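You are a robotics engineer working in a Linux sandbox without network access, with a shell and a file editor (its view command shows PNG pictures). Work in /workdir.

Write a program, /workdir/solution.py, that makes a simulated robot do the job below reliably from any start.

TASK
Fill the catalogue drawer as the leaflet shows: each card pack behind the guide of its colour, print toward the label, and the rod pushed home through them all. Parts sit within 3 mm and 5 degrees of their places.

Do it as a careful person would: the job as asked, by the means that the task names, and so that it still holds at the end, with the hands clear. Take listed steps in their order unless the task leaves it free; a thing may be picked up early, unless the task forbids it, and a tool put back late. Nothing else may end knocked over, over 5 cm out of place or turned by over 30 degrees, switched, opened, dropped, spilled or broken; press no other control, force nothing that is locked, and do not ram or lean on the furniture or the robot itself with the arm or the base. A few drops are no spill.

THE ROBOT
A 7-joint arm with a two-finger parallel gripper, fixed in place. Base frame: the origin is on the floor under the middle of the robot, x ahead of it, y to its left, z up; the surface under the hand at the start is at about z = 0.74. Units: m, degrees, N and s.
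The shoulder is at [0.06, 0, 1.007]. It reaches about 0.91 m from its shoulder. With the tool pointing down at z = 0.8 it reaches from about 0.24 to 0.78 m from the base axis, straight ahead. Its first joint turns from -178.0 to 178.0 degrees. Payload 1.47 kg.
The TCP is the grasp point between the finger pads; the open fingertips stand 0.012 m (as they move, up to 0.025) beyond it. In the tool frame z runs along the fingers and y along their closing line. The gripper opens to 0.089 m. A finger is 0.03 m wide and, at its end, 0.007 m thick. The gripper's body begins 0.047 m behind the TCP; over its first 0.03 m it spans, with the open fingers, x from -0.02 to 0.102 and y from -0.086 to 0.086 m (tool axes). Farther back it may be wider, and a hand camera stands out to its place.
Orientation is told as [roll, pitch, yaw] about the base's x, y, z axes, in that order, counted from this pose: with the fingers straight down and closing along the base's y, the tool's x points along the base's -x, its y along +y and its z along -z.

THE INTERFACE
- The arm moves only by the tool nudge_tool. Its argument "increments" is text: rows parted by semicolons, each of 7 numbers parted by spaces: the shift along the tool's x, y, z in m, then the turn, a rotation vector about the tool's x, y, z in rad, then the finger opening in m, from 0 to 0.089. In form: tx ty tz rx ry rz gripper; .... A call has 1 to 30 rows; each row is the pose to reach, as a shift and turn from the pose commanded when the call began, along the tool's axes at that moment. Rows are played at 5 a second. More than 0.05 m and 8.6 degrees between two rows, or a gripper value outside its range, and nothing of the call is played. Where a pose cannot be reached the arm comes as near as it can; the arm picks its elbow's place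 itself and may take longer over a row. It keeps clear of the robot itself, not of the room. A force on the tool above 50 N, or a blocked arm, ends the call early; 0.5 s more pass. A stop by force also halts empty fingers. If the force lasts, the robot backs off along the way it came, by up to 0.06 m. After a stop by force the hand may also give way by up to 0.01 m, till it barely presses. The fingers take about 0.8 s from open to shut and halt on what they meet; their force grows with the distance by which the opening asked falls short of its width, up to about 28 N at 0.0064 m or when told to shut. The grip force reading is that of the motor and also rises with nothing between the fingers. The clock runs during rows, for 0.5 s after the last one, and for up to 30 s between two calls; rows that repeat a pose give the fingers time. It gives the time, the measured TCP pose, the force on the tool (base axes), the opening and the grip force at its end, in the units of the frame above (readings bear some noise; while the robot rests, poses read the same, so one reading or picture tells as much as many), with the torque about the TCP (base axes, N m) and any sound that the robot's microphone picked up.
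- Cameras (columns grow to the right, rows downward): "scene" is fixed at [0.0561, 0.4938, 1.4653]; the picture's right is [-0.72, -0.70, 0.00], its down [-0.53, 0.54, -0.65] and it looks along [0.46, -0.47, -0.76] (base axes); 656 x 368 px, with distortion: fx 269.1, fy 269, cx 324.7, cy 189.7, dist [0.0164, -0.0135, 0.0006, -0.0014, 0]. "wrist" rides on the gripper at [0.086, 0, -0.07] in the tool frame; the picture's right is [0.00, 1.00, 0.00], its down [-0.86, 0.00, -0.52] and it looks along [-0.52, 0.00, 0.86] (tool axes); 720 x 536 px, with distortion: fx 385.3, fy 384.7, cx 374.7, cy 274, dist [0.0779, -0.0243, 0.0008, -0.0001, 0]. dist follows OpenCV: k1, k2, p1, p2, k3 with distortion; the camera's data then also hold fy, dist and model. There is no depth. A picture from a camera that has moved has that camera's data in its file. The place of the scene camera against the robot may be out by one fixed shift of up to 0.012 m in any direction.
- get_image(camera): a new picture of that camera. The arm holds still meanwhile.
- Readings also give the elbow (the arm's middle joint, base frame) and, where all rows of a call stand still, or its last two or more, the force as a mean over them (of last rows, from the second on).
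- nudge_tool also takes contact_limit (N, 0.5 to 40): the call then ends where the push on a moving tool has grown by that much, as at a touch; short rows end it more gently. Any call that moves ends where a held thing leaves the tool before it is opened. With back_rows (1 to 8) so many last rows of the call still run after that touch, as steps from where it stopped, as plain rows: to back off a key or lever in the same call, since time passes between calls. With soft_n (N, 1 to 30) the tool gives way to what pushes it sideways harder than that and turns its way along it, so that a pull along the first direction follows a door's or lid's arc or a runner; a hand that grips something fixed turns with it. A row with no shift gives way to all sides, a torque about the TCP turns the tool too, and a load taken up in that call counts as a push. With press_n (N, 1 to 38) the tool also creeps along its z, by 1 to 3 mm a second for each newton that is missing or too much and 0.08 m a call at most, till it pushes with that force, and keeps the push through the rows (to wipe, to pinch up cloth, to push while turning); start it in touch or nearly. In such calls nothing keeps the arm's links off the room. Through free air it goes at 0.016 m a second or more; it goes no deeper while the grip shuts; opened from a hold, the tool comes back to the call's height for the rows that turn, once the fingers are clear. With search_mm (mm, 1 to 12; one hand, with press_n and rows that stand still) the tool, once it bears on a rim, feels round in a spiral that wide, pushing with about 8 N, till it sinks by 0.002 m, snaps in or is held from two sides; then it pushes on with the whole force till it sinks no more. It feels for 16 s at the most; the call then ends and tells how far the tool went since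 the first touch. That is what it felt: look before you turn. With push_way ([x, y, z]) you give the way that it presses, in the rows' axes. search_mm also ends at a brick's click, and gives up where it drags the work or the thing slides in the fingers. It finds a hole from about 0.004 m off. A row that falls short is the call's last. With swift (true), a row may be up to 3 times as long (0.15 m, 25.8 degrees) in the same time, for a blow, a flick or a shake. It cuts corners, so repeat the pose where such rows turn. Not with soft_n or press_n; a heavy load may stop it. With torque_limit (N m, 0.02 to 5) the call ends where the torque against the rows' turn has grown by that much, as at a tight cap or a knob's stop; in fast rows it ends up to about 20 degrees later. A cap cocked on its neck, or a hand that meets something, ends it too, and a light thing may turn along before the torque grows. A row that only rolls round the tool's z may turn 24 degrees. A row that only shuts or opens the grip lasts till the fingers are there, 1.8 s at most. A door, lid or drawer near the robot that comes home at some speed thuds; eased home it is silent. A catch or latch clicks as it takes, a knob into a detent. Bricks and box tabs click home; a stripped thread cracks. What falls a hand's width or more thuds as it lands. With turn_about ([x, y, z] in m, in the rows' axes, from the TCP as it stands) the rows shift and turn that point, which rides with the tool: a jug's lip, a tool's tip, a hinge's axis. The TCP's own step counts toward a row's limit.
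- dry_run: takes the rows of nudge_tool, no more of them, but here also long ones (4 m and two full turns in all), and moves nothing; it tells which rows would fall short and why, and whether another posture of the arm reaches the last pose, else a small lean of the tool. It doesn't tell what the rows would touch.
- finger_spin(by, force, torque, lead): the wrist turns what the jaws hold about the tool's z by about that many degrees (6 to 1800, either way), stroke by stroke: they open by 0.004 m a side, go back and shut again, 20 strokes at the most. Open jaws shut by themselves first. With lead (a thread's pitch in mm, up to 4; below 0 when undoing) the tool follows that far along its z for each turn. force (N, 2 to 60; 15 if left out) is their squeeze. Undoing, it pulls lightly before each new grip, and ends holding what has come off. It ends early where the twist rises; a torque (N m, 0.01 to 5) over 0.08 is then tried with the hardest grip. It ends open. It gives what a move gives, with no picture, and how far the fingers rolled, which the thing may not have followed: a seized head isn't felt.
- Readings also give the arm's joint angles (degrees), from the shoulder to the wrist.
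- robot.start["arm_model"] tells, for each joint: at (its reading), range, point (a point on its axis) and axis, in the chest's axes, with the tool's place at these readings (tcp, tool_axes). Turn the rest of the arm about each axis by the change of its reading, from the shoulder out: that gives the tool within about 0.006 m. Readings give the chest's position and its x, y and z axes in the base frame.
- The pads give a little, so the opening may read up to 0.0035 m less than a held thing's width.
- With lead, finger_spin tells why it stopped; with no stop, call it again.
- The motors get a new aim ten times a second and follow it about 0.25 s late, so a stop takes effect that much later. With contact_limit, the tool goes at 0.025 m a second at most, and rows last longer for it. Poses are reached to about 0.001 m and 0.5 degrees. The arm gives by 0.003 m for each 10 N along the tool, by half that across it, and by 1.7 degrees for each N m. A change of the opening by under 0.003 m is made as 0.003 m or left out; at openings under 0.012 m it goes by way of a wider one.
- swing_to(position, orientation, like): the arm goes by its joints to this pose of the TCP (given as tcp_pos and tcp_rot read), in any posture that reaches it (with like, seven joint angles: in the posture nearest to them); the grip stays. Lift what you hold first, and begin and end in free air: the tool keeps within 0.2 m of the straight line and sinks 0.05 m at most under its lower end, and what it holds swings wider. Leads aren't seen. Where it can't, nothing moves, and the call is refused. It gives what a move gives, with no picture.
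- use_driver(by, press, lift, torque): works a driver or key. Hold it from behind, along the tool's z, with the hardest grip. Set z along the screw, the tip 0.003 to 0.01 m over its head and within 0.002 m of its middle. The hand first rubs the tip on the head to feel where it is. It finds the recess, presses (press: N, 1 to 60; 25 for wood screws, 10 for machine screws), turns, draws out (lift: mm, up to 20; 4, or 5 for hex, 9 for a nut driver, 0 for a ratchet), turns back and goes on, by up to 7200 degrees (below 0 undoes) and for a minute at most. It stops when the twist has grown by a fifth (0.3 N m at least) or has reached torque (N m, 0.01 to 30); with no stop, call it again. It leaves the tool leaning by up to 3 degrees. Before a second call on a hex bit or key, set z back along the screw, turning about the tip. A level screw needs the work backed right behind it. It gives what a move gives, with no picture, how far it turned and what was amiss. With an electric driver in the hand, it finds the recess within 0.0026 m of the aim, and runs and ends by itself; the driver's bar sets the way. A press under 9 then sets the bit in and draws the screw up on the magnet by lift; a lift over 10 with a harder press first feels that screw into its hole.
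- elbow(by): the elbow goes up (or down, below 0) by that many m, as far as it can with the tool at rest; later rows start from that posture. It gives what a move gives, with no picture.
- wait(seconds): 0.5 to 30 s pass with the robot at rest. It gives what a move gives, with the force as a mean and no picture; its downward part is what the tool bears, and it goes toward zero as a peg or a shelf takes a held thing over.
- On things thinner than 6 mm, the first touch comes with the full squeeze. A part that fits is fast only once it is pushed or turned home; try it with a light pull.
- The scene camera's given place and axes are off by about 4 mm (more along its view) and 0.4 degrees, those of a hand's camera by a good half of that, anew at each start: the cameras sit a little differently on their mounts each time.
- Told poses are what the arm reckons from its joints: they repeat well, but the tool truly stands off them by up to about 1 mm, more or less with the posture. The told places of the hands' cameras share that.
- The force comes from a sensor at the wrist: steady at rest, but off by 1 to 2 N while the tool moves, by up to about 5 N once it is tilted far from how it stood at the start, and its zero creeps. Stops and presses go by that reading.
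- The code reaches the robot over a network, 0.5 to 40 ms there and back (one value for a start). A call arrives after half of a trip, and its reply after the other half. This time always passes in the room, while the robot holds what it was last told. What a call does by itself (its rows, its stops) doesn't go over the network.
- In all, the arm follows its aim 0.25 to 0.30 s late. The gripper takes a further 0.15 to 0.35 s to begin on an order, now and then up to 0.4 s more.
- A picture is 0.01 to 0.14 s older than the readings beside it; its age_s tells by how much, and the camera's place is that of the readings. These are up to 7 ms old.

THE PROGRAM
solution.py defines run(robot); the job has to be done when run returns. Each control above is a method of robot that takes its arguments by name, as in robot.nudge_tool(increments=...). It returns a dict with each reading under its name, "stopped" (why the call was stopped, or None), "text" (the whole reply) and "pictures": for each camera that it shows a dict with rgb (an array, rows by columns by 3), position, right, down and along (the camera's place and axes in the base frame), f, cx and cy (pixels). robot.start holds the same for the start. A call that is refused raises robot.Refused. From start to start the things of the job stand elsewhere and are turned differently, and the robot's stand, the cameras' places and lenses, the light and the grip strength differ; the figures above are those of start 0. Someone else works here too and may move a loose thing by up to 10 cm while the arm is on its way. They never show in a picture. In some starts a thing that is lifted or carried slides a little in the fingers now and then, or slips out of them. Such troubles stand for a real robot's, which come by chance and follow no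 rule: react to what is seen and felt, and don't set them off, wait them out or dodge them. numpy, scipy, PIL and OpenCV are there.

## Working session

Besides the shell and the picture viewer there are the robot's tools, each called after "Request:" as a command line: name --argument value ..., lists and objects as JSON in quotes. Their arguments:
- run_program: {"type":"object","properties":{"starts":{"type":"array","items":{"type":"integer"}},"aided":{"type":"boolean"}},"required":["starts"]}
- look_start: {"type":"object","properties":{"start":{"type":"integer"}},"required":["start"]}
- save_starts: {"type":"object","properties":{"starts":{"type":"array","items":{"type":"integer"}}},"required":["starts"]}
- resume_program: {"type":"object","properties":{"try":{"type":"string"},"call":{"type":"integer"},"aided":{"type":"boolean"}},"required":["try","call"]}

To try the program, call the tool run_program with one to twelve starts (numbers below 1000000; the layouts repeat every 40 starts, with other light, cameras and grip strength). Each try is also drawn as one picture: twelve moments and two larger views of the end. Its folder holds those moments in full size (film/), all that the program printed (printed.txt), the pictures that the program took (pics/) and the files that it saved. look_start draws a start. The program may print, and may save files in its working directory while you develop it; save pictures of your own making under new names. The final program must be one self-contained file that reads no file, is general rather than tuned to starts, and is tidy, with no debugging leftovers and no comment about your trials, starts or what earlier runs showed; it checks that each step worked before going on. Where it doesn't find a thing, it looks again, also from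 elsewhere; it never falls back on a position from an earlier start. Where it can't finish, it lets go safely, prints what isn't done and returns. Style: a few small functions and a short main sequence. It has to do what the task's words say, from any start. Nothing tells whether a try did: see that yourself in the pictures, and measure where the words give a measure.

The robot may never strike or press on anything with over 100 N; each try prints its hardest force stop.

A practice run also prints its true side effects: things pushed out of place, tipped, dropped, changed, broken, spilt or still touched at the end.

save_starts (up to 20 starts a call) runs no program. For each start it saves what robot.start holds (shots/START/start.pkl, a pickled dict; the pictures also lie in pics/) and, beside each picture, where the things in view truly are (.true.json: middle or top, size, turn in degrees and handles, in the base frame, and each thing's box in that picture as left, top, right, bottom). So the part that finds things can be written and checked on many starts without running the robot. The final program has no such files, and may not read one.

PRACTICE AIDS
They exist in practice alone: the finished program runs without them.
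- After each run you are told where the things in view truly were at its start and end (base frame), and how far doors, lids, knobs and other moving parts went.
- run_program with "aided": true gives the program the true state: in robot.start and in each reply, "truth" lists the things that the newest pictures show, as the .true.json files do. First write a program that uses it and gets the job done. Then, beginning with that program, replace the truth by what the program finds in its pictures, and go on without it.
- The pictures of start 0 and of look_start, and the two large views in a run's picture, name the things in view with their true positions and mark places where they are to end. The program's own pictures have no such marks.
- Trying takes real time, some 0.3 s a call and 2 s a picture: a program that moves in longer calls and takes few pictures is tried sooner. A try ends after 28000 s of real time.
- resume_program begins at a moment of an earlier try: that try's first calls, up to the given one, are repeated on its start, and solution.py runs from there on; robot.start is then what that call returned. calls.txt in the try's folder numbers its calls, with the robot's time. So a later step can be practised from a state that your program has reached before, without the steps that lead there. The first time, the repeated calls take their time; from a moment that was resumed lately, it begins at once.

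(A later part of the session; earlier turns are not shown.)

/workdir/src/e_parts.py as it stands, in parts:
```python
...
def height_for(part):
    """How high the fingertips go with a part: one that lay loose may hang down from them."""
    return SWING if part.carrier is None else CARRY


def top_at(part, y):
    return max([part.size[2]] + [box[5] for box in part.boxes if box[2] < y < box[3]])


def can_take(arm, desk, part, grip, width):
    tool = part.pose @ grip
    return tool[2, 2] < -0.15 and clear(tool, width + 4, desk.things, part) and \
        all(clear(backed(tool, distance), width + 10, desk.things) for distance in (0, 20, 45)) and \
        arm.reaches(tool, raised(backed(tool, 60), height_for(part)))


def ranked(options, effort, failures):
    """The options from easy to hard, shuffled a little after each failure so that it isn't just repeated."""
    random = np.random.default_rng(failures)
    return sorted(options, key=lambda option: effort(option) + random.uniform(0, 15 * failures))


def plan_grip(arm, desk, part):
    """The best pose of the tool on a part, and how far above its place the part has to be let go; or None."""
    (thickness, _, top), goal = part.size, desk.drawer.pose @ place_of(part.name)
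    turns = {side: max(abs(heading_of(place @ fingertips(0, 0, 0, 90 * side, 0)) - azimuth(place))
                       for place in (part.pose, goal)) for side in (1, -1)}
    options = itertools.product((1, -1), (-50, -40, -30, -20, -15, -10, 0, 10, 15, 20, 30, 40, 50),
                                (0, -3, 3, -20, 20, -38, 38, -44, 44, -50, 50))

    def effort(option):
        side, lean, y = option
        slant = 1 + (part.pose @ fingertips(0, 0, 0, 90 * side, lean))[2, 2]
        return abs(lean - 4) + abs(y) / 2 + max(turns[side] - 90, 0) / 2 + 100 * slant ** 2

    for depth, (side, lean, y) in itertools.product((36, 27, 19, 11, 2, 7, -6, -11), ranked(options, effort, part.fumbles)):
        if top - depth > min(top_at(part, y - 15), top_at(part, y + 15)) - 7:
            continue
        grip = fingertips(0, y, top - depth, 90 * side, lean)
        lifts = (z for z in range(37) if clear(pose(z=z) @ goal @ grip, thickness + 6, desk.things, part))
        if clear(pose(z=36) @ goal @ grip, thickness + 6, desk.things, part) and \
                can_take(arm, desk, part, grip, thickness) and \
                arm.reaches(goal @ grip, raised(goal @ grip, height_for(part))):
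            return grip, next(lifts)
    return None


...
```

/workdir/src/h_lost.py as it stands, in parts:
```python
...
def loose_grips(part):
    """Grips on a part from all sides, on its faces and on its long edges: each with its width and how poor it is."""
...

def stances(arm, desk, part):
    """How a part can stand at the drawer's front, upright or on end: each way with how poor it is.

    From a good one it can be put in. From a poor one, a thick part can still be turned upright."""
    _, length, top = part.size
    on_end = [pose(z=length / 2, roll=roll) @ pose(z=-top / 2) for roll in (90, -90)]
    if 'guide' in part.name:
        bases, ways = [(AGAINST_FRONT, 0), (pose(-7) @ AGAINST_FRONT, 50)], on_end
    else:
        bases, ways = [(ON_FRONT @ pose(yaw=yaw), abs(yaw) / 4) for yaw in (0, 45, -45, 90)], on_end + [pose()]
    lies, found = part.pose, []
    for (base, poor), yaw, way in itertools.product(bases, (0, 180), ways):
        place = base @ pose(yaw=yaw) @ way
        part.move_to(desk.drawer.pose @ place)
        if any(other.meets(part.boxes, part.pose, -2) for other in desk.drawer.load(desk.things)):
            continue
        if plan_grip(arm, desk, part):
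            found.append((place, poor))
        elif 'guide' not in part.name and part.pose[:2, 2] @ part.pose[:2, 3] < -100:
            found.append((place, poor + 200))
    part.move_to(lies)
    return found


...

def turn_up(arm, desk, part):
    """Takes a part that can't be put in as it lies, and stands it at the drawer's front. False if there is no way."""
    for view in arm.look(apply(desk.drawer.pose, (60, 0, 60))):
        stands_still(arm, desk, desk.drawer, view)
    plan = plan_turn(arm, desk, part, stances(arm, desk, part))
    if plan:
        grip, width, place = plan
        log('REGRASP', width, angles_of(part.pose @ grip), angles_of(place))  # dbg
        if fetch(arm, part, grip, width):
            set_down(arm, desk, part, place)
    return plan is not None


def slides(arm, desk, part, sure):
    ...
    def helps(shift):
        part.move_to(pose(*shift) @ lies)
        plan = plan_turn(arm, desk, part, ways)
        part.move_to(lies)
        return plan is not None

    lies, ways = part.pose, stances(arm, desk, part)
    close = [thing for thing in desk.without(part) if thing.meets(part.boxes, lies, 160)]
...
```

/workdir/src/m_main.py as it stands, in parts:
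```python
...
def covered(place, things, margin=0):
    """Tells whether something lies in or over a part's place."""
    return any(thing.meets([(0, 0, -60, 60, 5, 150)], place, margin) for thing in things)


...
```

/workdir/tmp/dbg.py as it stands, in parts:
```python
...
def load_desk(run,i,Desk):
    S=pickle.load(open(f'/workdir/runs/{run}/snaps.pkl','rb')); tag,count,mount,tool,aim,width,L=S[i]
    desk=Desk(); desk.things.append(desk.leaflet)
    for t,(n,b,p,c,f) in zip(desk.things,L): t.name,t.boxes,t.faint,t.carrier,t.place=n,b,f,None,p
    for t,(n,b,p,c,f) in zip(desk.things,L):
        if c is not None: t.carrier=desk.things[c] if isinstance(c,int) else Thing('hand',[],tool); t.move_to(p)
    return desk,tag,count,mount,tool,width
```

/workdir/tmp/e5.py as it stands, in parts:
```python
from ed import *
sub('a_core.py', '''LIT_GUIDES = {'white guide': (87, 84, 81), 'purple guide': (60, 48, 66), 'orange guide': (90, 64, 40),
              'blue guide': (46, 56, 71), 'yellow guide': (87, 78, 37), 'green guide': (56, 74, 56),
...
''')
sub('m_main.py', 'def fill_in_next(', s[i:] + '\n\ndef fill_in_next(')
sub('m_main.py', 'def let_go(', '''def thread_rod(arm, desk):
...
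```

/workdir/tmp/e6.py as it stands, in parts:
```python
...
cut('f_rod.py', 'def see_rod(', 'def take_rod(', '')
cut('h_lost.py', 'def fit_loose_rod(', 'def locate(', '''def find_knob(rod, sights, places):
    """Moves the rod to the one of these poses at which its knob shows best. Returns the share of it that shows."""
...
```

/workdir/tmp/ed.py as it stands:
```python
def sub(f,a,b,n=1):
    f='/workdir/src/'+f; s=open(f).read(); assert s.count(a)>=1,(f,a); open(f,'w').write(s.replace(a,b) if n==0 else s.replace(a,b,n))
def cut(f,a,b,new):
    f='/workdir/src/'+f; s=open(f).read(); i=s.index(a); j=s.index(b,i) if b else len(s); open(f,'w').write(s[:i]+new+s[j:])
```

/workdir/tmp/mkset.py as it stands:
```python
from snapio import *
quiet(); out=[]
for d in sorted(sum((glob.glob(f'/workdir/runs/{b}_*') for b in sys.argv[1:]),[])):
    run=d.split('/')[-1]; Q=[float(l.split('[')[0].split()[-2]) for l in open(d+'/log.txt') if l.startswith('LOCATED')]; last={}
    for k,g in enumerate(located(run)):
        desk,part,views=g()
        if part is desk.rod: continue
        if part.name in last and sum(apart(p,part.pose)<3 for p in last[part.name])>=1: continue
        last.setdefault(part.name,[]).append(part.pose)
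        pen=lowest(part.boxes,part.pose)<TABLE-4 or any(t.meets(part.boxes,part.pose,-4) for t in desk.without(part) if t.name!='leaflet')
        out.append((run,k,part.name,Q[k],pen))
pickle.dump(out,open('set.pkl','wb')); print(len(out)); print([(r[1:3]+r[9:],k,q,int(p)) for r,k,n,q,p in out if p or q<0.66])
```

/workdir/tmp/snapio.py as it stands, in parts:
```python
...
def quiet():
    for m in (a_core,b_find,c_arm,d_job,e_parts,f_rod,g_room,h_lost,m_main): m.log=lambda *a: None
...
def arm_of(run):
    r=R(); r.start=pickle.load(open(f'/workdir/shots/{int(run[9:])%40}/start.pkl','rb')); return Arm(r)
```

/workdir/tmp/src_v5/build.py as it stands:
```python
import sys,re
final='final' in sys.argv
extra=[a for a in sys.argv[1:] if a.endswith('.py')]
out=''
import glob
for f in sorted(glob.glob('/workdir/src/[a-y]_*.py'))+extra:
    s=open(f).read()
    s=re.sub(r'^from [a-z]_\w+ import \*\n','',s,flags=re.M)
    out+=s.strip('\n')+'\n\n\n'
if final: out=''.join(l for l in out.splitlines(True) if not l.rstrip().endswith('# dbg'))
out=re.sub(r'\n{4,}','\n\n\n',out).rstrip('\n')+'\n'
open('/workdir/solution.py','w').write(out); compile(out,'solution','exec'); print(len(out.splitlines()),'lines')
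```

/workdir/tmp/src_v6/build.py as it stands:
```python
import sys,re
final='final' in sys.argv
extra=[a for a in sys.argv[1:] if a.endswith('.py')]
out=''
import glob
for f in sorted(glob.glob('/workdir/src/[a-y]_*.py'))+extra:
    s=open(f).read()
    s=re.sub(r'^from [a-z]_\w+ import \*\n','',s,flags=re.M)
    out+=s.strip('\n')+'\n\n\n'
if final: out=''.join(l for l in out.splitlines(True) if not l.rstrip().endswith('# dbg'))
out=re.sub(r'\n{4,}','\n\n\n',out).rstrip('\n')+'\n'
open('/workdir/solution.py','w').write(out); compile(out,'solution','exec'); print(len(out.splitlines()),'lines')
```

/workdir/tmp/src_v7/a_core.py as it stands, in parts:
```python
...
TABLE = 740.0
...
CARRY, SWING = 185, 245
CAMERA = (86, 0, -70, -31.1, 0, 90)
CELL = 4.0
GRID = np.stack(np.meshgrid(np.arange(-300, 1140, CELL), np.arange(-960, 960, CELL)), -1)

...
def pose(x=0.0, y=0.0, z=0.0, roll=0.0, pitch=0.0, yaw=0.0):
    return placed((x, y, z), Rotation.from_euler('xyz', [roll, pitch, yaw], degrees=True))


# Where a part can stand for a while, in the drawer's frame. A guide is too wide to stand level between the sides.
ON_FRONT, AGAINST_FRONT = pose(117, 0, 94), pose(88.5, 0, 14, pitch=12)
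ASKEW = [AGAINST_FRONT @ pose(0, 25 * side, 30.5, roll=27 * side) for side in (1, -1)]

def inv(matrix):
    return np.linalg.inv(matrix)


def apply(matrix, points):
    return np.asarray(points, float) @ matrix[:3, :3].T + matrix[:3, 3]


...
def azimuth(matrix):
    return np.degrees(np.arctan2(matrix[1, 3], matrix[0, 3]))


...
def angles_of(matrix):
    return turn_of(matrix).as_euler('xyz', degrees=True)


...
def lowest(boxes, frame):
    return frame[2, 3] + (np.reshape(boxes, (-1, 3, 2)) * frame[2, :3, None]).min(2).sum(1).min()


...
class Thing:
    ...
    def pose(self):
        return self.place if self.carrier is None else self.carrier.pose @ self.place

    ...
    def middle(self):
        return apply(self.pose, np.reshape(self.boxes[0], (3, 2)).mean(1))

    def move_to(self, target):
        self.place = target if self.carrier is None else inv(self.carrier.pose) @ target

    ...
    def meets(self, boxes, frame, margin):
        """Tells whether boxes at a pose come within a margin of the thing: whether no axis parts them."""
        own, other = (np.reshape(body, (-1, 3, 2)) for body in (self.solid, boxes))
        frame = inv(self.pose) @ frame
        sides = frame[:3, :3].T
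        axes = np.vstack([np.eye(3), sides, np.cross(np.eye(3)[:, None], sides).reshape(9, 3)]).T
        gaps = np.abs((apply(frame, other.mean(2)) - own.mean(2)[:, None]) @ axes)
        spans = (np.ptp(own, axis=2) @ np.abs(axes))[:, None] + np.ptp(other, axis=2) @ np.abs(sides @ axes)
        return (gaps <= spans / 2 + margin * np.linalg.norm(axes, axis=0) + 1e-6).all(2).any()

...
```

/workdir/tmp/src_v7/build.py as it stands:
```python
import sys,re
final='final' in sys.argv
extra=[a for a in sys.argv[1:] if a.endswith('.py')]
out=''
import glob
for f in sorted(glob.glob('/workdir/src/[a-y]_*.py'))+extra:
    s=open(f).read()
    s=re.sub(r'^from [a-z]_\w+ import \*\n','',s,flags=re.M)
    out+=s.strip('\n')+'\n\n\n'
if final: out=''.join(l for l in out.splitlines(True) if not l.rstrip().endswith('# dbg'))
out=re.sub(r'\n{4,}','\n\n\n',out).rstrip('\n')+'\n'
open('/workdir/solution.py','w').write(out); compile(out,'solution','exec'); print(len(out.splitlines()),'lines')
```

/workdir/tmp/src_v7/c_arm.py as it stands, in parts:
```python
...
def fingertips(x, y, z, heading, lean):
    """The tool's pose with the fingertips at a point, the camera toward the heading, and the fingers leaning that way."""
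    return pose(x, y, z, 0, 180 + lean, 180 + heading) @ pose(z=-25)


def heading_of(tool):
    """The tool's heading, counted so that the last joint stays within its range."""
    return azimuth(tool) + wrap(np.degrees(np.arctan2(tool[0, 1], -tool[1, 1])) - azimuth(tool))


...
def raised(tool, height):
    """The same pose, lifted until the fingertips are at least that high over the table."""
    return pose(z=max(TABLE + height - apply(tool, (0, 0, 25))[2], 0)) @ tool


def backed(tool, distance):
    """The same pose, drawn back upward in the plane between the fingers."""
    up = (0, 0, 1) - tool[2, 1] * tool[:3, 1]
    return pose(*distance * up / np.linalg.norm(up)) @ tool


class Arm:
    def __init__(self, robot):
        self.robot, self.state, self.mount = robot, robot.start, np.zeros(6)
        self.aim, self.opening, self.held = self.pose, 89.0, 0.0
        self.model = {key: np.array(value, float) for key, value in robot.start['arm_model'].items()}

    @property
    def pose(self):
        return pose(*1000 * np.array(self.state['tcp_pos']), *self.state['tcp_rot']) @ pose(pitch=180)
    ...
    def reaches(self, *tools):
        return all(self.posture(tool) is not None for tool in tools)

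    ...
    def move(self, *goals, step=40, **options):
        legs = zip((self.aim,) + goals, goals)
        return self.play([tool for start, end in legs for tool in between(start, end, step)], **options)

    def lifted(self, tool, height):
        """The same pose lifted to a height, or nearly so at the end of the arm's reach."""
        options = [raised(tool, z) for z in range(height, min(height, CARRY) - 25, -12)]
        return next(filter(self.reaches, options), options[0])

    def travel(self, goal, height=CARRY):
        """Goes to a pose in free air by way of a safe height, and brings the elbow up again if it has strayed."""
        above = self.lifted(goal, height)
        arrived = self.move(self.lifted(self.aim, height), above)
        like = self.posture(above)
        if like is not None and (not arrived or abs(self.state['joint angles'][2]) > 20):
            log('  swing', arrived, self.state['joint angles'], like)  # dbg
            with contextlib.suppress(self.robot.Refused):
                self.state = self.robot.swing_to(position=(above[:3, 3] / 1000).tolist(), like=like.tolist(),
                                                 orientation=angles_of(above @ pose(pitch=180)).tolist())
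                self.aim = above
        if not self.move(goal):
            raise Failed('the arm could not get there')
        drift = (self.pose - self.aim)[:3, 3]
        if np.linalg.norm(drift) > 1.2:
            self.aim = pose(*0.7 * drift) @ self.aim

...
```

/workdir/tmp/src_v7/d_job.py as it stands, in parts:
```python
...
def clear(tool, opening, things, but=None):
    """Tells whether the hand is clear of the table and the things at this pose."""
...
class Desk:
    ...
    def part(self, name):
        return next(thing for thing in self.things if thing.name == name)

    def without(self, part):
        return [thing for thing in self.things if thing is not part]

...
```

```bash
cd /workdir/src; cat > /tmp/e1.py <<'E'
from ed import *
cut('h_lost.py', "def stances(", "def turn_up(", '''@contextlib.contextmanager
def supposing(part, place):
    """Takes a part to be at a place, for planning."""
    before = part.place
    part.move_to(place)
    yield
    part.place = before


def stances(desk, part):
    """The free ways in which a part can stand or lie at the drawer's front, each with how poor it is."""
    thickness, length, top = part.size
    on_end = [pose(z=length / 2, roll=turn) @ pose(z=-top / 2) for turn in (90, -90)]
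    flat = [pose(z=thickness / 2, pitch=turn) @ pose(z=-top / 2) for turn in (90, -90)]
    places = [(ON_FRONT @ pose(yaw=yaw) @ way, min(yaw % 180, -yaw % 180) / 4) for yaw in range(0, 360, 45)
              for way in (flat if 'guide' in part.name else flat + on_end + [pose()])]
    if 'guide' in part.name:
        places += [(base @ pose(yaw=yaw) @ way, 40 * rank)
                   for rank, base in enumerate(AGAINST_FRONT) for yaw in (0, 180) for way in on_end]
    return [(place, poor) for place, poor in places if not any(
        other.meets(part.boxes, desk.drawer.pose @ place, 0.5) for other in desk.drawer.load(desk.things))]


def good_stances(arm, desk, part):
    """The stances from which a part can be put in."""
    def serves(stance):
        with supposing(part, desk.drawer.pose @ stance[0]):
            return plan_grip(arm, desk, part)

    return list(filter(serves, stances(desk, part)))


def transfers(arm, desk, part, ways):
    """The ways to bring a part to one of the stances, best first: each a grip, its width and the stance."""
    def effort(option):
        (grip, _, poor_grip), (place, poor_stance) = option
        return poor_grip + poor_stance + sum(60 * tool[2, 2] + max(abs(heading_of(tool) - azimuth(tool)) - 90, 0) / 4
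                                             for tool in (part.pose @ grip, desk.drawer.pose @ place @ grip))

    grips, served = [grip for grip in loose_grips(part) if can_take(arm, desk, part, *grip[:2])], set()
    for (grip, width, _), (place, _) in ranked(itertools.product(grips, ways), effort, part.fumbles):
        tool = desk.drawer.pose @ place @ grip
        if id(place) not in served and tool[2, 2] < -0.15 and clear(tool, width + 10, desk.without(part)) and \\
                arm.reaches(tool, raised(tool, SWING)):
            served.add(id(place))
            yield grip, width, place


def plan_turn(arm, desk, part, good):
    """The transfer of a part that lies awkwardly to a good stance, or else to one that leads to such; or None."""
    def leads_on(transfer):
        with supposing(part, desk.drawer.pose @ transfer[2]):
            return any(transfers(arm, desk, part, good))

    detours = filter(leads_on, transfers(arm, desk, part, stances(desk, part)))
    return next(itertools.chain(transfers(arm, desk, part, good), detours), None)


''')
sub('h_lost.py', "plan_turn(arm, desk, part, stances(arm, desk, part))", "plan_turn(arm, desk, part, good_stances(arm, desk, part))")
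sub('h_lost.py', '''        part.move_to(pose(*shift) @ lies)
        plan = plan_turn(arm, desk, part, ways)
        part.move_to(lies)
        return plan is not None

    lies, ways = part.pose, stances(arm, desk, part)''', '''        with supposing(part, pose(*shift) @ lies):
            return plan_turn(arm, desk, part, good)

    lies, good = part.pose, good_stances(arm, desk, part)''')
sub('a_core.py', '''ON_FRONT, AGAINST_FRONT = pose(117, 0, 94), pose(88.5, 0, 14, pitch=12)
ASKEW = [AGAINST_FRONT @ pose(''', '''ON_FRONT = pose(117, 0, 94)
AGAINST_FRONT = [pose(x, 0, 14, pitch=lean) for x, lean in ((72, 23.5), (88.5, 12), (79, 12))]
ASKEW = [AGAINST_FRONT[1] @ pose(''')
sub('m_main.py', "(0, 0, -60, 60, 5, 150)", "(0, 0, -60, 60, 0.2, 150)")
sub('c_arm.py', '''        arrived = self.move(self.lifted(self.aim, height), above)
''', '''        arrived = self.move(self.lifted(self.aim, height), above) or \\
            self.move(drawn_in(raised(self.aim, height)), drawn_in(above), above)
''')
sub('c_arm.py', '''class Arm:''', '''def drawn_in(tool):
    """The same pose, shifted to where the wrist is well within the arm's reach."""
    wrist = apply(tool, (0, 0, -300))[:2]
    return pose(*wrist * (450 / np.linalg.norm(wrist) - 1)) @ tool


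class Arm:''')
E
PYTHONPATH=/workdir/tmp python /tmp/e1.py; cd ../tmp; python - <<'E'
from snapio import *
a=arm_of('044_start247'); print(a.model['point'],a.model['tcp'],a.model['range'].T)
E
cat > t67.py <<'E'
import os; os.environ['OMP_NUM_THREADS']='1'; os.environ['OPENBLAS_NUM_THREADS']='1'
from snapio import *
quiet(); cv2.setNumThreads(1)
from multiprocessing import Pool
def load(run,k,name):
    S=pickle.load(open(f'/workdir/runs/{run}/snaps.pkl','rb')); i=[n for n,s in enumerate(S) if s[0]=='located'][k]
    desk=load_desk(run,i,Desk)[0]; return arm_of(run),desk,desk.part(name)
def one(s):
    run,k,name,q0,pen=s; arm,desk,part=load(run,k,name); t=time.time()
    if plan_grip(arm,desk,part): return 'direct',0
    good=good_stances(arm,desk,part); p=plan_turn(arm,desk,part,good)
    if p: return ('turn' if any(np.allclose(p[2],g[0]) for g in good) else 'detour')+(' %d'%abs(angles_of(p[2])[1]))+name[-5:],round(time.time()-t)
    return 'NONE %d %d'%(len(good),sum(can_take(arm,desk,part,*g[:2]) for g in loose_grips(part))),round(time.time()-t)
if __name__=='__main__':
    S=[s for s in pickle.load(open('set.pkl','rb')) if s[3]>0.66 and not s[4]]
    if len(sys.argv)>1: S=[s for s in S if f'{s[0][9:]}:{s[1]}' in sys.argv[1:]]
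    with Pool(2) as p: Rs=p.map(one,S,1)
    import collections; print(collections.Counter(r[0] for r in Rs),max(r[1] for r in Rs))
    for kind in ('detour','NONE'): print(kind,'; '.join(f'{s[0][1:3]}_{s[0][9:]}:{s[1]} {s[2][-5:]} {r[0][5:] if kind=="NONE" else ""}' for s,r in zip(S,Rs) if r[0].startswith(kind)))
    pickle.dump([s for s,r in zip(S,Rs) if r[0].startswith('NONE')],open('none.pkl','wb'))
E
python mkset.py 039 040 042 044 | head -1; timeout 500 python t67.py
```

```text
[[ 0.06  0.    0.  ]
 [ 0.06  0.    0.  ]
 [ 0.04  0.02  0.29]
 [ 0.08 -0.01  0.3 ]
 [ 0.37 -0.21  0.24]
 [ 0.37 -0.21  0.24]
 [ 0.43 -0.25  0.15]] [ 0.43 -0.25 -0.  ] [[-175. -116. -175.   -3. -175.  -95. -175.]
 [ 175.  118.  175.  181.  175.  178.  175.]]Traceback (most recent call last):
  File "/workdir/tmp/mkset.py", line 6, in <module>
    desk,part,views=g()
                    ~^^
  File "/workdir/tmp/snapio.py", line 14, in get
    return desk,desk.part(names[k]),[v for v in V if np.linalg.norm(at(v)-at(V[-1]))<25]
                          ~~~~~^^^
IndexError: list index out of range
```

```bash
cd /workdir/tmp; sed -i 's/(0, 0, -300))\[:2\]/(0, 0, -250))[:2]/' ../src/c_arm.py; sed -i 's/        desk,part,views=g()/        if k>=len(Q): break\n        desk,part,views=g()/' mkset.py; python mkset.py 039 040 042 044 | head -1; timeout 500 python t67.py
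```

```text
180
```

```bash
cd /workdir/tmp; cat > t68.py <<'E'
from t67 import *
import cProfile,pstats
S={f'{s[0][9:]}:{s[1]}':s for s in pickle.load(open('set.pkl','rb'))}
p=cProfile.Profile(); p.enable()
for a in sys.argv[1:]: print(a,one(S[a]))
p.disable(); import io; o=io.StringIO(); pstats.Stats(p,stream=o).sort_stats('cumtime').print_stats(16); print('\n'.join(l[:120] for l in o.getvalue().splitlines()[6:] if l.strip()))
E
timeout 500 python t68.py 247:3 205:25 205:26
```

```text
247:3 ('detour 89guide', 186)Traceback (most recent call last):
  File "/workdir/tmp/t68.py", line 5, in <module>
    for a in sys.argv[1:]: print(a,one(S[a]))
                                       ~^^^
KeyError: '205:25'
```

```bash
cd /workdir/tmp; timeout 500 python t68.py 247:3
```

```text
247:3 ('detour 89guide', 182)
        1    0.000    0.000  182.400  182.400 /workdir/tmp/t67.py:8(one)
       29    0.345    0.012  176.283    6.079 /workdir/src/e_parts.py:36(plan_grip)
    51279    1.898    0.000  171.029    0.003 /workdir/src/d_job.py:13(clear)
        1    0.000    0.000  170.215  170.215 /workdir/src/h_lost.py:219(good_stances)
       28    0.000    0.000  170.212    6.079 /workdir/src/h_lost.py:221(serves)
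49304/48080    0.127    0.000  162.448    0.003 {built-in method builtins.any}
   795300    0.867    0.000  160.304    0.000 /workdir/src/d_job.py:18(<genexpr>)
  1446060   29.069    0.000  159.443    0.000 /workdir/src/a_core.py:171(meets)
    44681    0.081    0.000   20.760    0.000 /workdir/src/e_parts.py:23(can_take)
 13714703   16.205    0.000   16.205    0.000 {method 'reduce' of 'numpy.ufunc' objects}
     2161    0.002    0.000   15.548    0.007 {built-in method builtins.all}
  2892120    1.052    0.000   14.803    0.000 {method 'mean' of 'numpy.ndarray' objects}
  4338180    1.784    0.000   14.116    0.000 /workdir/src/a_core.py:173(<genexpr>)
```

```bash
cd /workdir/src; cat > /tmp/e1.py <<'E'
from ed import *
sub('e_parts.py', '''        if top - depth > min(top_at(part, y - 15), top_at(part, y + 15)) - 7:
            continue
        grip = fingertips(0, y, top - depth, 90 * side, lean)
''', '''        grip = fingertips(0, y, top - depth, 90 * side, lean)
        if top - depth > min(top_at(part, y - 15), top_at(part, y + 15)) - 7 or not from_above(part.pose @ grip):
            continue
''')
sub('e_parts.py', "return tool[2, 2] < -0.15 and clear(", "return from_above(tool) and clear(")
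sub('e_parts.py', "def can_take(", "def from_above(tool):\n    return tool[2, 2] < -0.15\n\n\ndef can_take(")
sub('h_lost.py', "and tool[2, 2] < -0.15 and", "and from_above(tool) and")
sub('a_core.py', '''        axes = np.vstack([np.eye(3), sides, np.cross(np.eye(3)[:, None], sides).reshape(9, 3)]).T
''', '''        axes = np.concatenate([np.eye(3), sides, *(sides @ CROSS)]).T
''')
sub('a_core.py', "CELL = 4.0\n", "CROSS = np.cross(np.eye(3)[:, None], np.eye(3))\nCELL = 4.0\n")
E
PYTHONPATH=/workdir/tmp python /tmp/e1.py; cd ../tmp; python - <<'E'
import numpy as np
s=np.random.rand(3,3); C=np.cross(np.eye(3)[:, None], np.eye(3)); print(np.allclose(s@C,np.cross(np.eye(3)[:, None], s)))
E
timeout 570 python t67.py
```

```text
True
```

```bash
cd /workdir/tmp; timeout 500 python t68.py 247:3 205:20 | cut -c1-110
```

```text
247:3 ('detour 89guide', 38)
205:20 ('turn 11guide', 12)
        2    0.000    0.000   50.314   25.157 /workdir/tmp/t67.py:8(one)
       34    0.204    0.006   44.031    1.295 /workdir/src/e_parts.py:40(plan_grip)
        2    0.000    0.000   43.823   21.912 /workdir/src/h_lost.py:219(good_stances)
       32    0.000    0.000   43.814    1.369 /workdir/src/h_lost.py:221(serves)
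    21488    0.770    0.000   37.515    0.002 /workdir/src/d_job.py:13(clear)
18914/17690    0.040    0.000   35.118    0.002 {built-in method builtins.any}
   260893    0.257    0.000   33.064    0.000 /workdir/src/d_job.py:18(<genexpr>)
   468733    9.802    0.000   32.823    0.000 /workdir/src/a_core.py:172(meets)
    15670    0.037    0.000   20.344    0.001 /workdir/src/e_parts.py:27(can_take)
     2596    0.002    0.000   15.824    0.006 {built-in method builtins.all}
     1449    0.004    0.000    8.384    0.006 /workdir/src/c_arm.py:92(reaches)
     3381    0.004    0.000    8.379    0.002 /workdir/src/c_arm.py:93(<genexpr>)
     1932    1.511    0.001    8.375    0.004 /workdir/src/c_arm.py:78(posture)
     4466    0.008    0.000    7.444    0.002 /workdir/src/e_parts.py:30(<genexpr>)
    74/72    0.000    0.000    6.340    0.088 {built-in method builtins.next}
        2    0.000    0.000    6.263    3.132 /workdir/src/h_lost.py:244(plan_turn)
```

```bash
cd /workdir/tmp; time python t67.py
```

```text
Still running in the background as job /tmp/bash_jobs.1000/c881d987c1d3 (pid 8620).
```

```bash
cat /tmp/bash_jobs.1000/c881d987c1d3/stdout
```

```text
Counter({'direct': 73, 'turn 23guide': 18, 'NONE 3 0': 9, 'turn 0 pack': 7, 'NONE 6 0': 7, 'NONE 1 0': 4, 'NONE 20 0': 3, 'turn 11guide': 3, 'detour 23guide': 2, 'NONE 15 0': 2, 'turn 0lower': 1, 'detour 90guide': 1, 'NONE 9 0': 1, 'detour 89 pack': 1, 'NONE 2 0': 1, 'NONE 7 0': 1, 'NONE 4 0': 1, 'detour 89guide': 1}) 38
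detour 39_233:20 guide ; 40_225:13 guide ; 40_235:8 guide ; 42_205:6  pack ; 44_247:3 guide 
NONE 39_233:11 guide 3 0; 39_233:15 guide 3 0; 39_236:0 lower 20 0; 39_236:2 lower 20 0; 39_236:3 lower 20 0; 40_209:3 guide 6 0; 40_225:0 guide 6 0; 40_225:17 guide 6 0; 40_228:1 guide 6 0; 40_228:4 guide 6 0; 40_233:0 guide 3 0; 40_235:7 guide 9 0; 40_235:13 guide 3 0; 42_205:4  pack 15 0; 42_205:5  pack 15 0; 42_205:9 guide 3 0; 42_205:10 guide 3 0; 42_205:15 guide 2 0; 42_205:18 guide 1 0; 42_205:19 guide 1 0; 42_205:28  pack 7 0; 42_212:12 guide 6 0; 42_212:14 guide 6 0; 42_230:9 guide 4 0; 42_96:8 guide 3 0; 42_96:15 guide 1 0; 42_96:19 guide 1 0; 44_247:15 guide 3 0; 44_247:19 guide 3 0
```

```bash
cd /workdir/tmp; cat > t69.py <<'E'
from t67 import *
def why(s):
    arm,desk,part=load(*s[:3]); n=np.zeros(6,int)
    for g,w,_ in loose_grips(part):
        tool=part.pose@g
        if not from_above(tool) or not clear(tool,w+4,desk.things,part): continue
        ok4=all(clear(backed(tool,d),w+4,desk.things,part) for d in (20,45))
        if not ok4: continue
        ok=all(clear(backed(tool,d),w+10,desk.things) for d in (0,20,45)); r=arm.reaches(tool,backed(tool,60))
        n+=[1,r,ok,ok and r,ok and r and arm.reaches(raised(backed(tool,60),161)),ok and r and arm.reaches(raised(backed(tool,60),245))]
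    m=apply(inv(desk.drawer.pose),part.middle)
    return f'{s[0][1:3]}_{s[0][9:]}:{s[1]} {s[2][-5:]} tilt {np.degrees(np.arccos(abs(part.pose[2,0]))):.0f} {m.round()} r {np.hypot(*part.middle[:2]):.0f} {n} '+','.join(t.name for t in desk.without(part) if t.meets(part.boxes,part.pose,8))
if __name__=='__main__':
    with Pool(2) as p: print('\n'.join(p.map(why,pickle.load(open('none.pkl','rb')),1)))
E
python t69.py | sed 's/  */ /g'
```

```text
39_233:11 guide tilt 38 [ 423. -210. 51.] r 659 [0 0 0 0 0 0] guide stand,green guide,blue guide
39_233:15 guide tilt 36 [ 430. -202. 50.] r 671 [2 1 0 0 0 0] guide stand,green guide
39_236:0 lower tilt 26 [-143. -118. 23.] r 513 [3 3 3 3 3 0] drawer,rod rest,rod
39_236:2 lower tilt 4 [ -59. -146. 9.] r 453 [0 0 0 0 0 0] rod rest
39_236:3 lower tilt 0 [ -21. -140. 7.] r 448 [1 1 0 0 0 0] drawer,rod rest
40_209:3 guide tilt 24 [-8. 13. 44.] r 617 [5 5 5 5 0 0] drawer,purple guide
40_225:0 guide tilt 0 [169. -82. 1.] r 547 [0 0 0 0 0 0] drawer
40_225:17 guide tilt 0 [186. -45. 1.] r 587 [4 4 0 0 0 0] drawer
40_228:1 guide tilt 18 [ 254. -158. 39.] r 584 [0 0 0 0 0 0] guide stand,red guide,orange guide
40_228:4 guide tilt 2 [ 260. -214. 27.] r 547 [0 0 0 0 0 0] guide stand,red guide
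40_233:0 guide tilt 16 [ 169. -153. 18.] r 553 [0 0 0 0 0 0] guide stand
40_235:7 guide tilt 38 [35. 9. 71.] r 532 [4 2 4 2 2 0] drawer,blue guide,blue pack
40_235:13 guide tilt 34 [39. 12. 70.] r 534 [4 4 0 0 0 0] drawer,blue guide,red guide,orange guide,blue pack
42_205:4 pack tilt 66 [-165. 22. 49.] r 730 [0 0 0 0 0 0] drawer,pack stand,follower
42_205:5 pack tilt 0 [-204. 23. 30.] r 740 [22 0 22 0 0 0] pack stand
42_205:9 guide tilt 35 [170. -79. 24.] r 639 [1 0 1 0 0 0] drawer,rod rest,rod,guide stand
42_205:10 guide tilt 32 [174. -75. 21.] r 644 [0 0 0 0 0 0] drawer,rod rest,guide stand
42_205:15 guide tilt 27 [175. -72. 18.] r 647 [0 0 0 0 0 0] drawer,rod rest,guide stand
42_205:18 guide tilt 0 [176. -64. 1.] r 656 [2 0 2 0 0 0] drawer,guide stand
42_205:19 guide tilt 0 [198. 15. 1.] r 737 [2 0 0 0 0 0] 
42_205:28 pack tilt 27 [205. -38. 27.] r 689 [0 0 0 0 0 0] guide stand
42_212:12 guide tilt 37 [67. 9. 62.] r 602 [0 0 0 0 0 0] drawer,blue guide,blue pack
42_212:14 guide tilt 37 [67. 12. 61.] r 605 [0 0 0 0 0 0] drawer,blue guide,blue pack
42_230:9 guide tilt 75 [147. -22. 38.] r 626 [0 0 0 0 0 0] drawer
42_96:8 guide tilt 0 [283. -16. 1.] r 789 [42 16 42 16 8 0] guide stand
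42_96:15 guide tilt 0 [254. 10. 1.] r 794 [52 6 52 6 2 0] 
42_96:19 guide tilt 69 [ 78. 249. 70.] r 943 [16 0 16 0 0 0] leaflet
44_247:15 guide tilt 0 [40. 2. 17.] r 712 [2 2 0 0 0 0] drawer,orange guide,orange pack
44_247:19 guide tilt 1 [37. 1. 16.] r 712 [0 0 0 0 0 0] drawer,blue guide,orange guide,yellow guide,yellow pack,orange pack,blue pack
```

```bash
cd /workdir/src; cat > /tmp/e1.py <<'E'
from ed import *
sub('e_parts.py', "arm.reaches(tool, raised(backed(tool, 60), height_for(part)))", "arm.reaches(tool, pose(z=TABLE + 70 - lowest(part.boxes, part.pose)) @ backed(tool, 60))")
E
PYTHONPATH=/workdir/tmp python /tmp/e1.py; cd ../tmp; cat > cfg.py <<'E'
SEED, ROWS = 5, (2, 18)
CHANCE = lambda n: 0.35 if 'guide' in n else 0.08
E
cd ../src; python build.py ../tmp/stress.py ../tmp/cfg.py ../tmp/x7.py; grep -n "def can_take" -A6 e_parts.py
```

```text
1714 lines
27:def can_take(arm, desk, part, grip, width):
28-    tool = part.pose @ grip
29-    return from_above(tool) and clear(tool, width + 4, desk.things, part) and \
30-        all(clear(backed(tool, distance), width + 10, desk.things) for distance in (0, 20, 45)) and \
31-        arm.reaches(tool, pose(z=TABLE + 70 - lowest(part.boxes, part.pose)) @ backed(tool, 60))
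32-
33-
```

Request:
run_program --starts '[242,243,244,247,248,251]'

```text
start 242: the program ran to its end; ended at 300 s after 175 calls; force stops 0; side effects: none; picture: runs/045_start242/film.png
truly, at the start (base frame, m): catalogue drawer middle [0.605, 0.014, 0.787], turned -105.0 degrees; guide card middle [0.553, -0.376, 0.793], turned -67.0 degrees; card pack middle [0.671, 0.374, 0.783], turned -105.0 degrees; guide card middle [0.595, -0.476, 0.793], turned -67.0 degrees; card pack middle [0.43, 0.447, 0.783], turned -83.0 degrees; guide card middle [0.511, -0.277, 0.793], turned -67.0 degrees; card pack middle [0.449, 0.28, 0.783], turned -83.0 degrees; guide card middle [0.567, -0.41, 0.793], turned -67.0 degrees; card pack middle [0.656, 0.32, 0.783], turned -105.0 degrees; guide card middle [0.525, -0.31, 0.793], turned -67.0 degrees; card pack middle [0.443, 0.335, 0.783], turned -83.0 degrees; guide card middle [0.581, -0.443, 0.793], turned -67.0 degrees; card pack middle [0.686, 0.428, 0.783], turned -105.0 degrees; guide card middle [0.539, -0.343, 0.793], turned -67.0 degrees; card pack middle [0.437, 0.391, 0.783], turned -83.0 degrees; follower block middle [0.642, 0.266, 0.785], turned -105.0 degrees
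truly, at the end (base frame, m): catalogue drawer middle [0.605, 0.015, 0.787], turned -123.0 degrees; guide card middle [0.553, -0.377, 0.793], turned -67.0 degrees; card pack middle [0.671, 0.374, 0.783], turned -105.0 degrees; guide card middle [0.595, -0.476, 0.793], turned -67.0 degrees; card pack middle [0.43, 0.447, 0.783], turned -83.0 degrees; guide card middle [0.511, -0.277, 0.793], turned -67.0 degrees; card pack middle [0.449, 0.28, 0.783], turned -83.0 degrees; guide card middle [0.567, -0.41, 0.793], turned -67.0 degrees; card pack middle [0.656, 0.32, 0.783], turned -105.0 degrees; guide card middle [0.525, -0.312, 0.793], turned -67.0 degrees; card pack middle [0.443, 0.335, 0.783], turned -83.0 degrees; guide card middle [0.581, -0.443, 0.793], turned -67.0 degrees; card pack middle [0.686, 0.428, 0.783], turned -105.0 degrees; guide card middle [0.654, 0.091, 0.801], turned -123.0 degrees; card pack middle [0.576, 0.18, 0.802], turned -123.0 degrees; follower block middle [0.675, 0.121, 0.793], turned -123.0 degrees
Stopped, as the white pack has fallen and was not found again. Not in place: white pack, purple guide, purple pack, orange guide, orange pack, blue guide, blue pack, yellow guide, yellow pack, green guide, green pack, red guide, red pack, rod

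start 243: the program ran to its end; ended at 1596 s after 740 calls; force stops 0; side effects: none; picture: runs/045_start243/film.png
truly, at the start (base frame, m): catalogue drawer middle [0.63, -0.039, 0.787], turned -75.0 degrees; guide card middle [0.561, -0.371, 0.793], turned -118.0 degrees; card pack middle [0.678, 0.31, 0.783], turned -108.0 degrees; guide card middle [0.511, -0.467, 0.793], turned -118.0 degrees; card pack middle [0.421, 0.357, 0.783], turned -90.0 degrees; guide card middle [0.612, -0.276, 0.793], turned -118.0 degrees; card pack middle [0.421, 0.189, 0.783], turned -90.0 degrees; guide card middle [0.544, -0.403, 0.793], turned -118.0 degrees; card pack middle [0.661, 0.257, 0.783], turned -108.0 degrees; guide card middle [0.595, -0.308, 0.793], turned -118.0 degrees; card pack middle [0.421, 0.245, 0.783], turned -90.0 degrees; guide card middle [0.528, -0.435, 0.793], turned -118.0 degrees; card pack middle [0.695, 0.363, 0.783], turned -108.0 degrees; guide card middle [0.578, -0.34, 0.793], turned -118.0 degrees; card pack middle [0.421, 0.301, 0.783], turned -90.0 degrees; follower block middle [0.643, 0.204, 0.785], turned -108.0 degrees
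truly, at the end (base frame, m): catalogue drawer middle [0.63, -0.039, 0.787], turned -69.0 degrees; guide card middle [0.664, -0.125, 0.825], turned -60.0 degrees; card pack middle [0.678, 0.31, 0.783], turned -108.0 degrees; guide card middle [0.655, -0.104, 0.801], turned -69.0 degrees; card pack middle [0.421, 0.357, 0.783], turned -90.0 degrees; guide card middle [0.613, -0.274, 0.793], turned -118.0 degrees; card pack middle [0.421, 0.189, 0.783], turned -90.0 degrees; guide card middle [0.633, -0.044, 0.801], turned -69.0 degrees; card pack middle [0.661, 0.257, 0.783], turned -108.0 degrees; guide card middle [0.621, -0.014, 0.801], turned -70.0 degrees; card pack middle [0.615, 0.001, 0.791], turned -69.0 degrees; guide card middle [0.661, -0.12, 0.825], turned -61.0 degrees; card pack middle [0.604, 0.029, 0.791], turned -69.0 degrees; guide card middle [0.599, 0.046, 0.801], turned -69.0 degrees; card pack middle [0.594, 0.059, 0.791], turned -70.0 degrees; follower block middle [0.585, 0.079, 0.793], turned -69.0 degrees
Stopped, as the purple guide has fallen and was not found again. Not in place: purple guide, blue pack, yellow guide, yellow pack, green pack, red pack, rod

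start 244: the program ran to its end; ended at 1416 s after 772 calls; force stops 0; side effects: none; picture: runs/045_start244/film.png
truly, at the start (base frame, m): catalogue drawer middle [0.57, -0.052, 0.787], turned -102.0 degrees; guide card middle [0.449, -0.413, 0.793], turned -99.0 degrees; card pack middle [0.618, 0.29, 0.783], turned -84.0 degrees; guide card middle [0.433, -0.52, 0.793], turned -99.0 degrees; card pack middle [0.375, 0.346, 0.783], turned -85.0 degrees; guide card middle [0.466, -0.306, 0.793], turned -99.0 degrees; card pack middle [0.389, 0.179, 0.783], turned -85.0 degrees; guide card middle [0.444, -0.449, 0.793], turned -99.0 degrees; card pack middle [0.625, 0.235, 0.783], turned -84.0 degrees; guide card middle [0.46, -0.342, 0.793], turned -99.0 degrees; card pack middle [0.384, 0.235, 0.783], turned -85.0 degrees; guide card middle [0.438, -0.484, 0.793], turned -99.0 degrees; card pack middle [0.612, 0.346, 0.783], turned -84.0 degrees; guide card middle [0.455, -0.378, 0.793], turned -99.0 degrees; card pack middle [0.379, 0.29, 0.783], turned -85.0 degrees; follower block middle [0.631, 0.179, 0.785], turned -84.0 degrees
truly, at the end (base frame, m): catalogue drawer middle [0.57, -0.053, 0.787], turned -90.0 degrees; guide card middle [0.57, -0.154, 0.801], turned -90.0 degrees; card pack middle [0.571, -0.138, 0.791], turned -90.0 degrees; guide card middle [0.571, -0.122, 0.801], turned -90.0 degrees; card pack middle [0.57, -0.107, 0.791], turned -90.0 degrees; guide card middle [0.57, -0.09, 0.801], turned -90.0 degrees; card pack middle [0.57, -0.075, 0.791], turned -89.0 degrees; guide card middle [0.57, -0.059, 0.801], turned -90.0 degrees; card pack middle [0.571, -0.043, 0.791], turned -89.0 degrees; guide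 card middle [0.571, -0.026, 0.801], turned -90.0 degrees; card pack middle [0.569, -0.011, 0.791], turned -90.0 degrees; guide card middle [0.57, 0.006, 0.801], turned -90.0 degrees; card pack middle [0.569, 0.02, 0.791], turned -90.0 degrees; guide card middle [0.57, 0.037, 0.801], turned -90.0 degrees; card pack middle [0.57, 0.05, 0.791], turned -90.0 degrees; follower block middle [0.571, 0.07, 0.793], turned -90.0 degrees
The drawer is filled and the rod is home.

start 247: the program ran to its end; ended at 920 s after 527 calls; force stops 0; side effects: none; picture: runs/045_start247/film.png
truly, at the start (base frame, m): catalogue drawer middle [0.71, 0.016, 0.787], turned -108.0 degrees; guide card middle [0.548, -0.348, 0.793], turned -112.0 degrees; card pack middle [0.668, 0.388, 0.783], turned -99.0 degrees; guide card middle [0.508, -0.449, 0.793], turned -112.0 degrees; card pack middle [0.478, 0.444, 0.783], turned -92.0 degrees; guide card middle [0.588, -0.248, 0.793], turned -112.0 degrees; card pack middle [0.472, 0.276, 0.783], turned -92.0 degrees; guide card middle [0.534, -0.382, 0.793], turned -112.0 degrees; card pack middle [0.659, 0.333, 0.783], turned -99.0 degrees; guide card middle [0.574, -0.281, 0.793], turned -112.0 degrees; card pack middle [0.474, 0.332, 0.783], turned -92.0 degrees; guide card middle [0.521, -0.415, 0.793], turned -112.0 degrees; card pack middle [0.677, 0.444, 0.783], turned -99.0 degrees; guide card middle [0.561, -0.315, 0.793], turned -112.0 degrees; card pack middle [0.476, 0.388, 0.783], turned -92.0 degrees; follower block middle [0.65, 0.278, 0.785], turned -99.0 degrees
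truly, at the end (base frame, m): catalogue drawer middle [0.71, 0.016, 0.787], turned -94.0 degrees; guide card middle [0.703, -0.085, 0.801], turned -94.0 degrees; card pack middle [0.705, -0.067, 0.791], turned -94.0 degrees; guide card middle [0.705, -0.053, 0.801], turned -94.0 degrees; card pack middle [0.706, -0.037, 0.791], turned -94.0 degrees; guide card middle [0.708, -0.021, 0.801], turned -94.0 degrees; card pack middle [0.708, -0.006, 0.791], turned -95.0 degrees; guide card middle [0.71, 0.01, 0.801], turned -94.0 degrees; card pack middle [0.711, 0.027, 0.791], turned -95.0 degrees; guide card middle [0.712, 0.043, 0.801], turned -94.0 degrees; card pack middle [0.712, 0.058, 0.791], turned -94.0 degrees; guide card middle [0.714, 0.075, 0.801], turned -94.0 degrees; card pack middle [0.715, 0.091, 0.791], turned -94.0 degrees; guide card middle [0.716, 0.106, 0.801], turned -94.0 degrees; card pack middle [0.716, 0.121, 0.791], turned -94.0 degrees; follower block middle [0.717, 0.14, 0.793], turned -94.0 degrees
The drawer is filled and the rod is home.

start 248: the program ran to its end; ended at 1001 s after 565 calls; force stops 0; side effects: none; picture: runs/045_start248/film.png
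truly, at the start (base frame, m): catalogue drawer middle [0.557, 0.019, 0.787], turned -109.0 degrees; guide card middle [0.395, -0.37, 0.793], turned -81.0 degrees; card pack middle [0.548, 0.369, 0.783], turned -84.0 degrees; guide card middle [0.411, -0.477, 0.793], turned -81.0 degrees; card pack middle [0.334, 0.441, 0.783], turned -85.0 degrees; guide card middle [0.378, -0.263, 0.793], turned -81.0 degrees; card pack middle [0.349, 0.273, 0.783], turned -85.0 degrees; guide card middle [0.4, -0.406, 0.793], turned -81.0 degrees; card pack middle [0.554, 0.313, 0.783], turned -84.0 degrees; guide card middle [0.383, -0.299, 0.793], turned -81.0 degrees; card pack middle [0.344, 0.329, 0.783], turned -85.0 degrees; guide card middle [0.406, -0.441, 0.793], turned -81.0 degrees; card pack middle [0.542, 0.424, 0.783], turned -84.0 degrees; guide card middle [0.389, -0.334, 0.793], turned -81.0 degrees; card pack middle [0.339, 0.385, 0.783], turned -85.0 degrees; follower block middle [0.56, 0.257, 0.785], turned -84.0 degrees
truly, at the end (base frame, m): catalogue drawer middle [0.558, 0.019, 0.787], turned -97.0 degrees; guide card middle [0.545, -0.082, 0.801], turned -97.0 degrees; card pack middle [0.548, -0.064, 0.791], turned -97.0 degrees; guide card middle [0.549, -0.05, 0.801], turned -97.0 degrees; card pack middle [0.55, -0.034, 0.791], turned -97.0 degrees; guide card middle [0.553, -0.018, 0.801], turned -97.0 degrees; card pack middle [0.555, 0.001, 0.791], turned -97.0 degrees; guide card middle [0.557, 0.014, 0.801], turned -97.0 degrees; card pack middle [0.56, 0.033, 0.791], turned -97.0 degrees; guide card middle [0.56, 0.046, 0.801], turned -97.0 degrees; card pack middle [0.562, 0.061, 0.791], turned -98.0 degrees; guide card middle [0.564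, 0.077, 0.801], turned -97.0 degrees; card pack middle [0.566, 0.092, 0.791], turned -97.0 degrees; guide card middle [0.568, 0.108, 0.801], turned -97.0 degrees; card pack middle [0.571, 0.124, 0.791], turned -97.0 degrees; follower block middle [0.573, 0.144, 0.793], turned -97.0 degrees
The drawer is filled and the rod is home.

start 251: the program ran to its end; ended at 1233 s after 691 calls; force stops 0; side effects: none; picture: runs/045_start251/film.png
truly, at the start (base frame, m): catalogue drawer middle [0.566, -0.162, 0.787], turned -88.0 degrees; guide card middle [0.535, -0.518, 0.793], turned -71.0 degrees; card pack middle [0.623, 0.201, 0.783], turned -78.0 degrees; guide card middle [0.571, -0.62, 0.793], turned -71.0 degrees; card pack middle [0.381, 0.255, 0.783], turned -87.0 degrees; guide card middle [0.499, -0.416, 0.793], turned -71.0 degrees; card pack middle [0.391, 0.088, 0.783], turned -87.0 degrees; guide card middle [0.547, -0.552, 0.793], turned -71.0 degrees; card pack middle [0.635, 0.146, 0.783], turned -78.0 degrees; guide card middle [0.511, -0.45, 0.793], turned -71.0 degrees; card pack middle [0.387, 0.144, 0.783], turned -87.0 degrees; guide card middle [0.559, -0.586, 0.793], turned -71.0 degrees; card pack middle [0.612, 0.255, 0.783], turned -78.0 degrees; guide card middle [0.523, -0.484, 0.793], turned -71.0 degrees; card pack middle [0.384, 0.2, 0.783], turned -87.0 degrees; follower block middle [0.646, 0.091, 0.785], turned -78.0 degrees
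truly, at the end (base frame, m): catalogue drawer middle [0.567, -0.163, 0.787], turned -77.0 degrees; guide card middle [0.59, -0.261, 0.801], turned -77.0 degrees; card pack middle [0.585, -0.244, 0.791], turned -77.0 degrees; guide card middle [0.582, -0.231, 0.801], turned -77.0 degrees; card pack middle [0.578, -0.213, 0.791], turned -76.0 degrees; guide card middle [0.575, -0.199, 0.801], turned -77.0 degrees; card pack middle [0.571, -0.182, 0.791], turned -78.0 degrees; guide card middle [0.568, -0.168, 0.801], turned -77.0 degrees; card pack middle [0.564, -0.153, 0.791], turned -77.0 degrees; guide card middle [0.561, -0.136, 0.801], turned -77.0 degrees; card pack middle [0.556, -0.121, 0.791], turned -77.0 degrees; guide card middle [0.553, -0.105, 0.801], turned -77.0 degrees; card pack middle [0.55, -0.09, 0.791], turned -78.0 degrees; guide card middle [0.546, -0.075, 0.801], turned -77.0 degrees; card pack middle [0.543, -0.059, 0.791], turned -78.0 degrees; follower block middle [0.537, -0.039, 0.793], turned -77.0 degrees
The drawer is filled and the rod is home.
```

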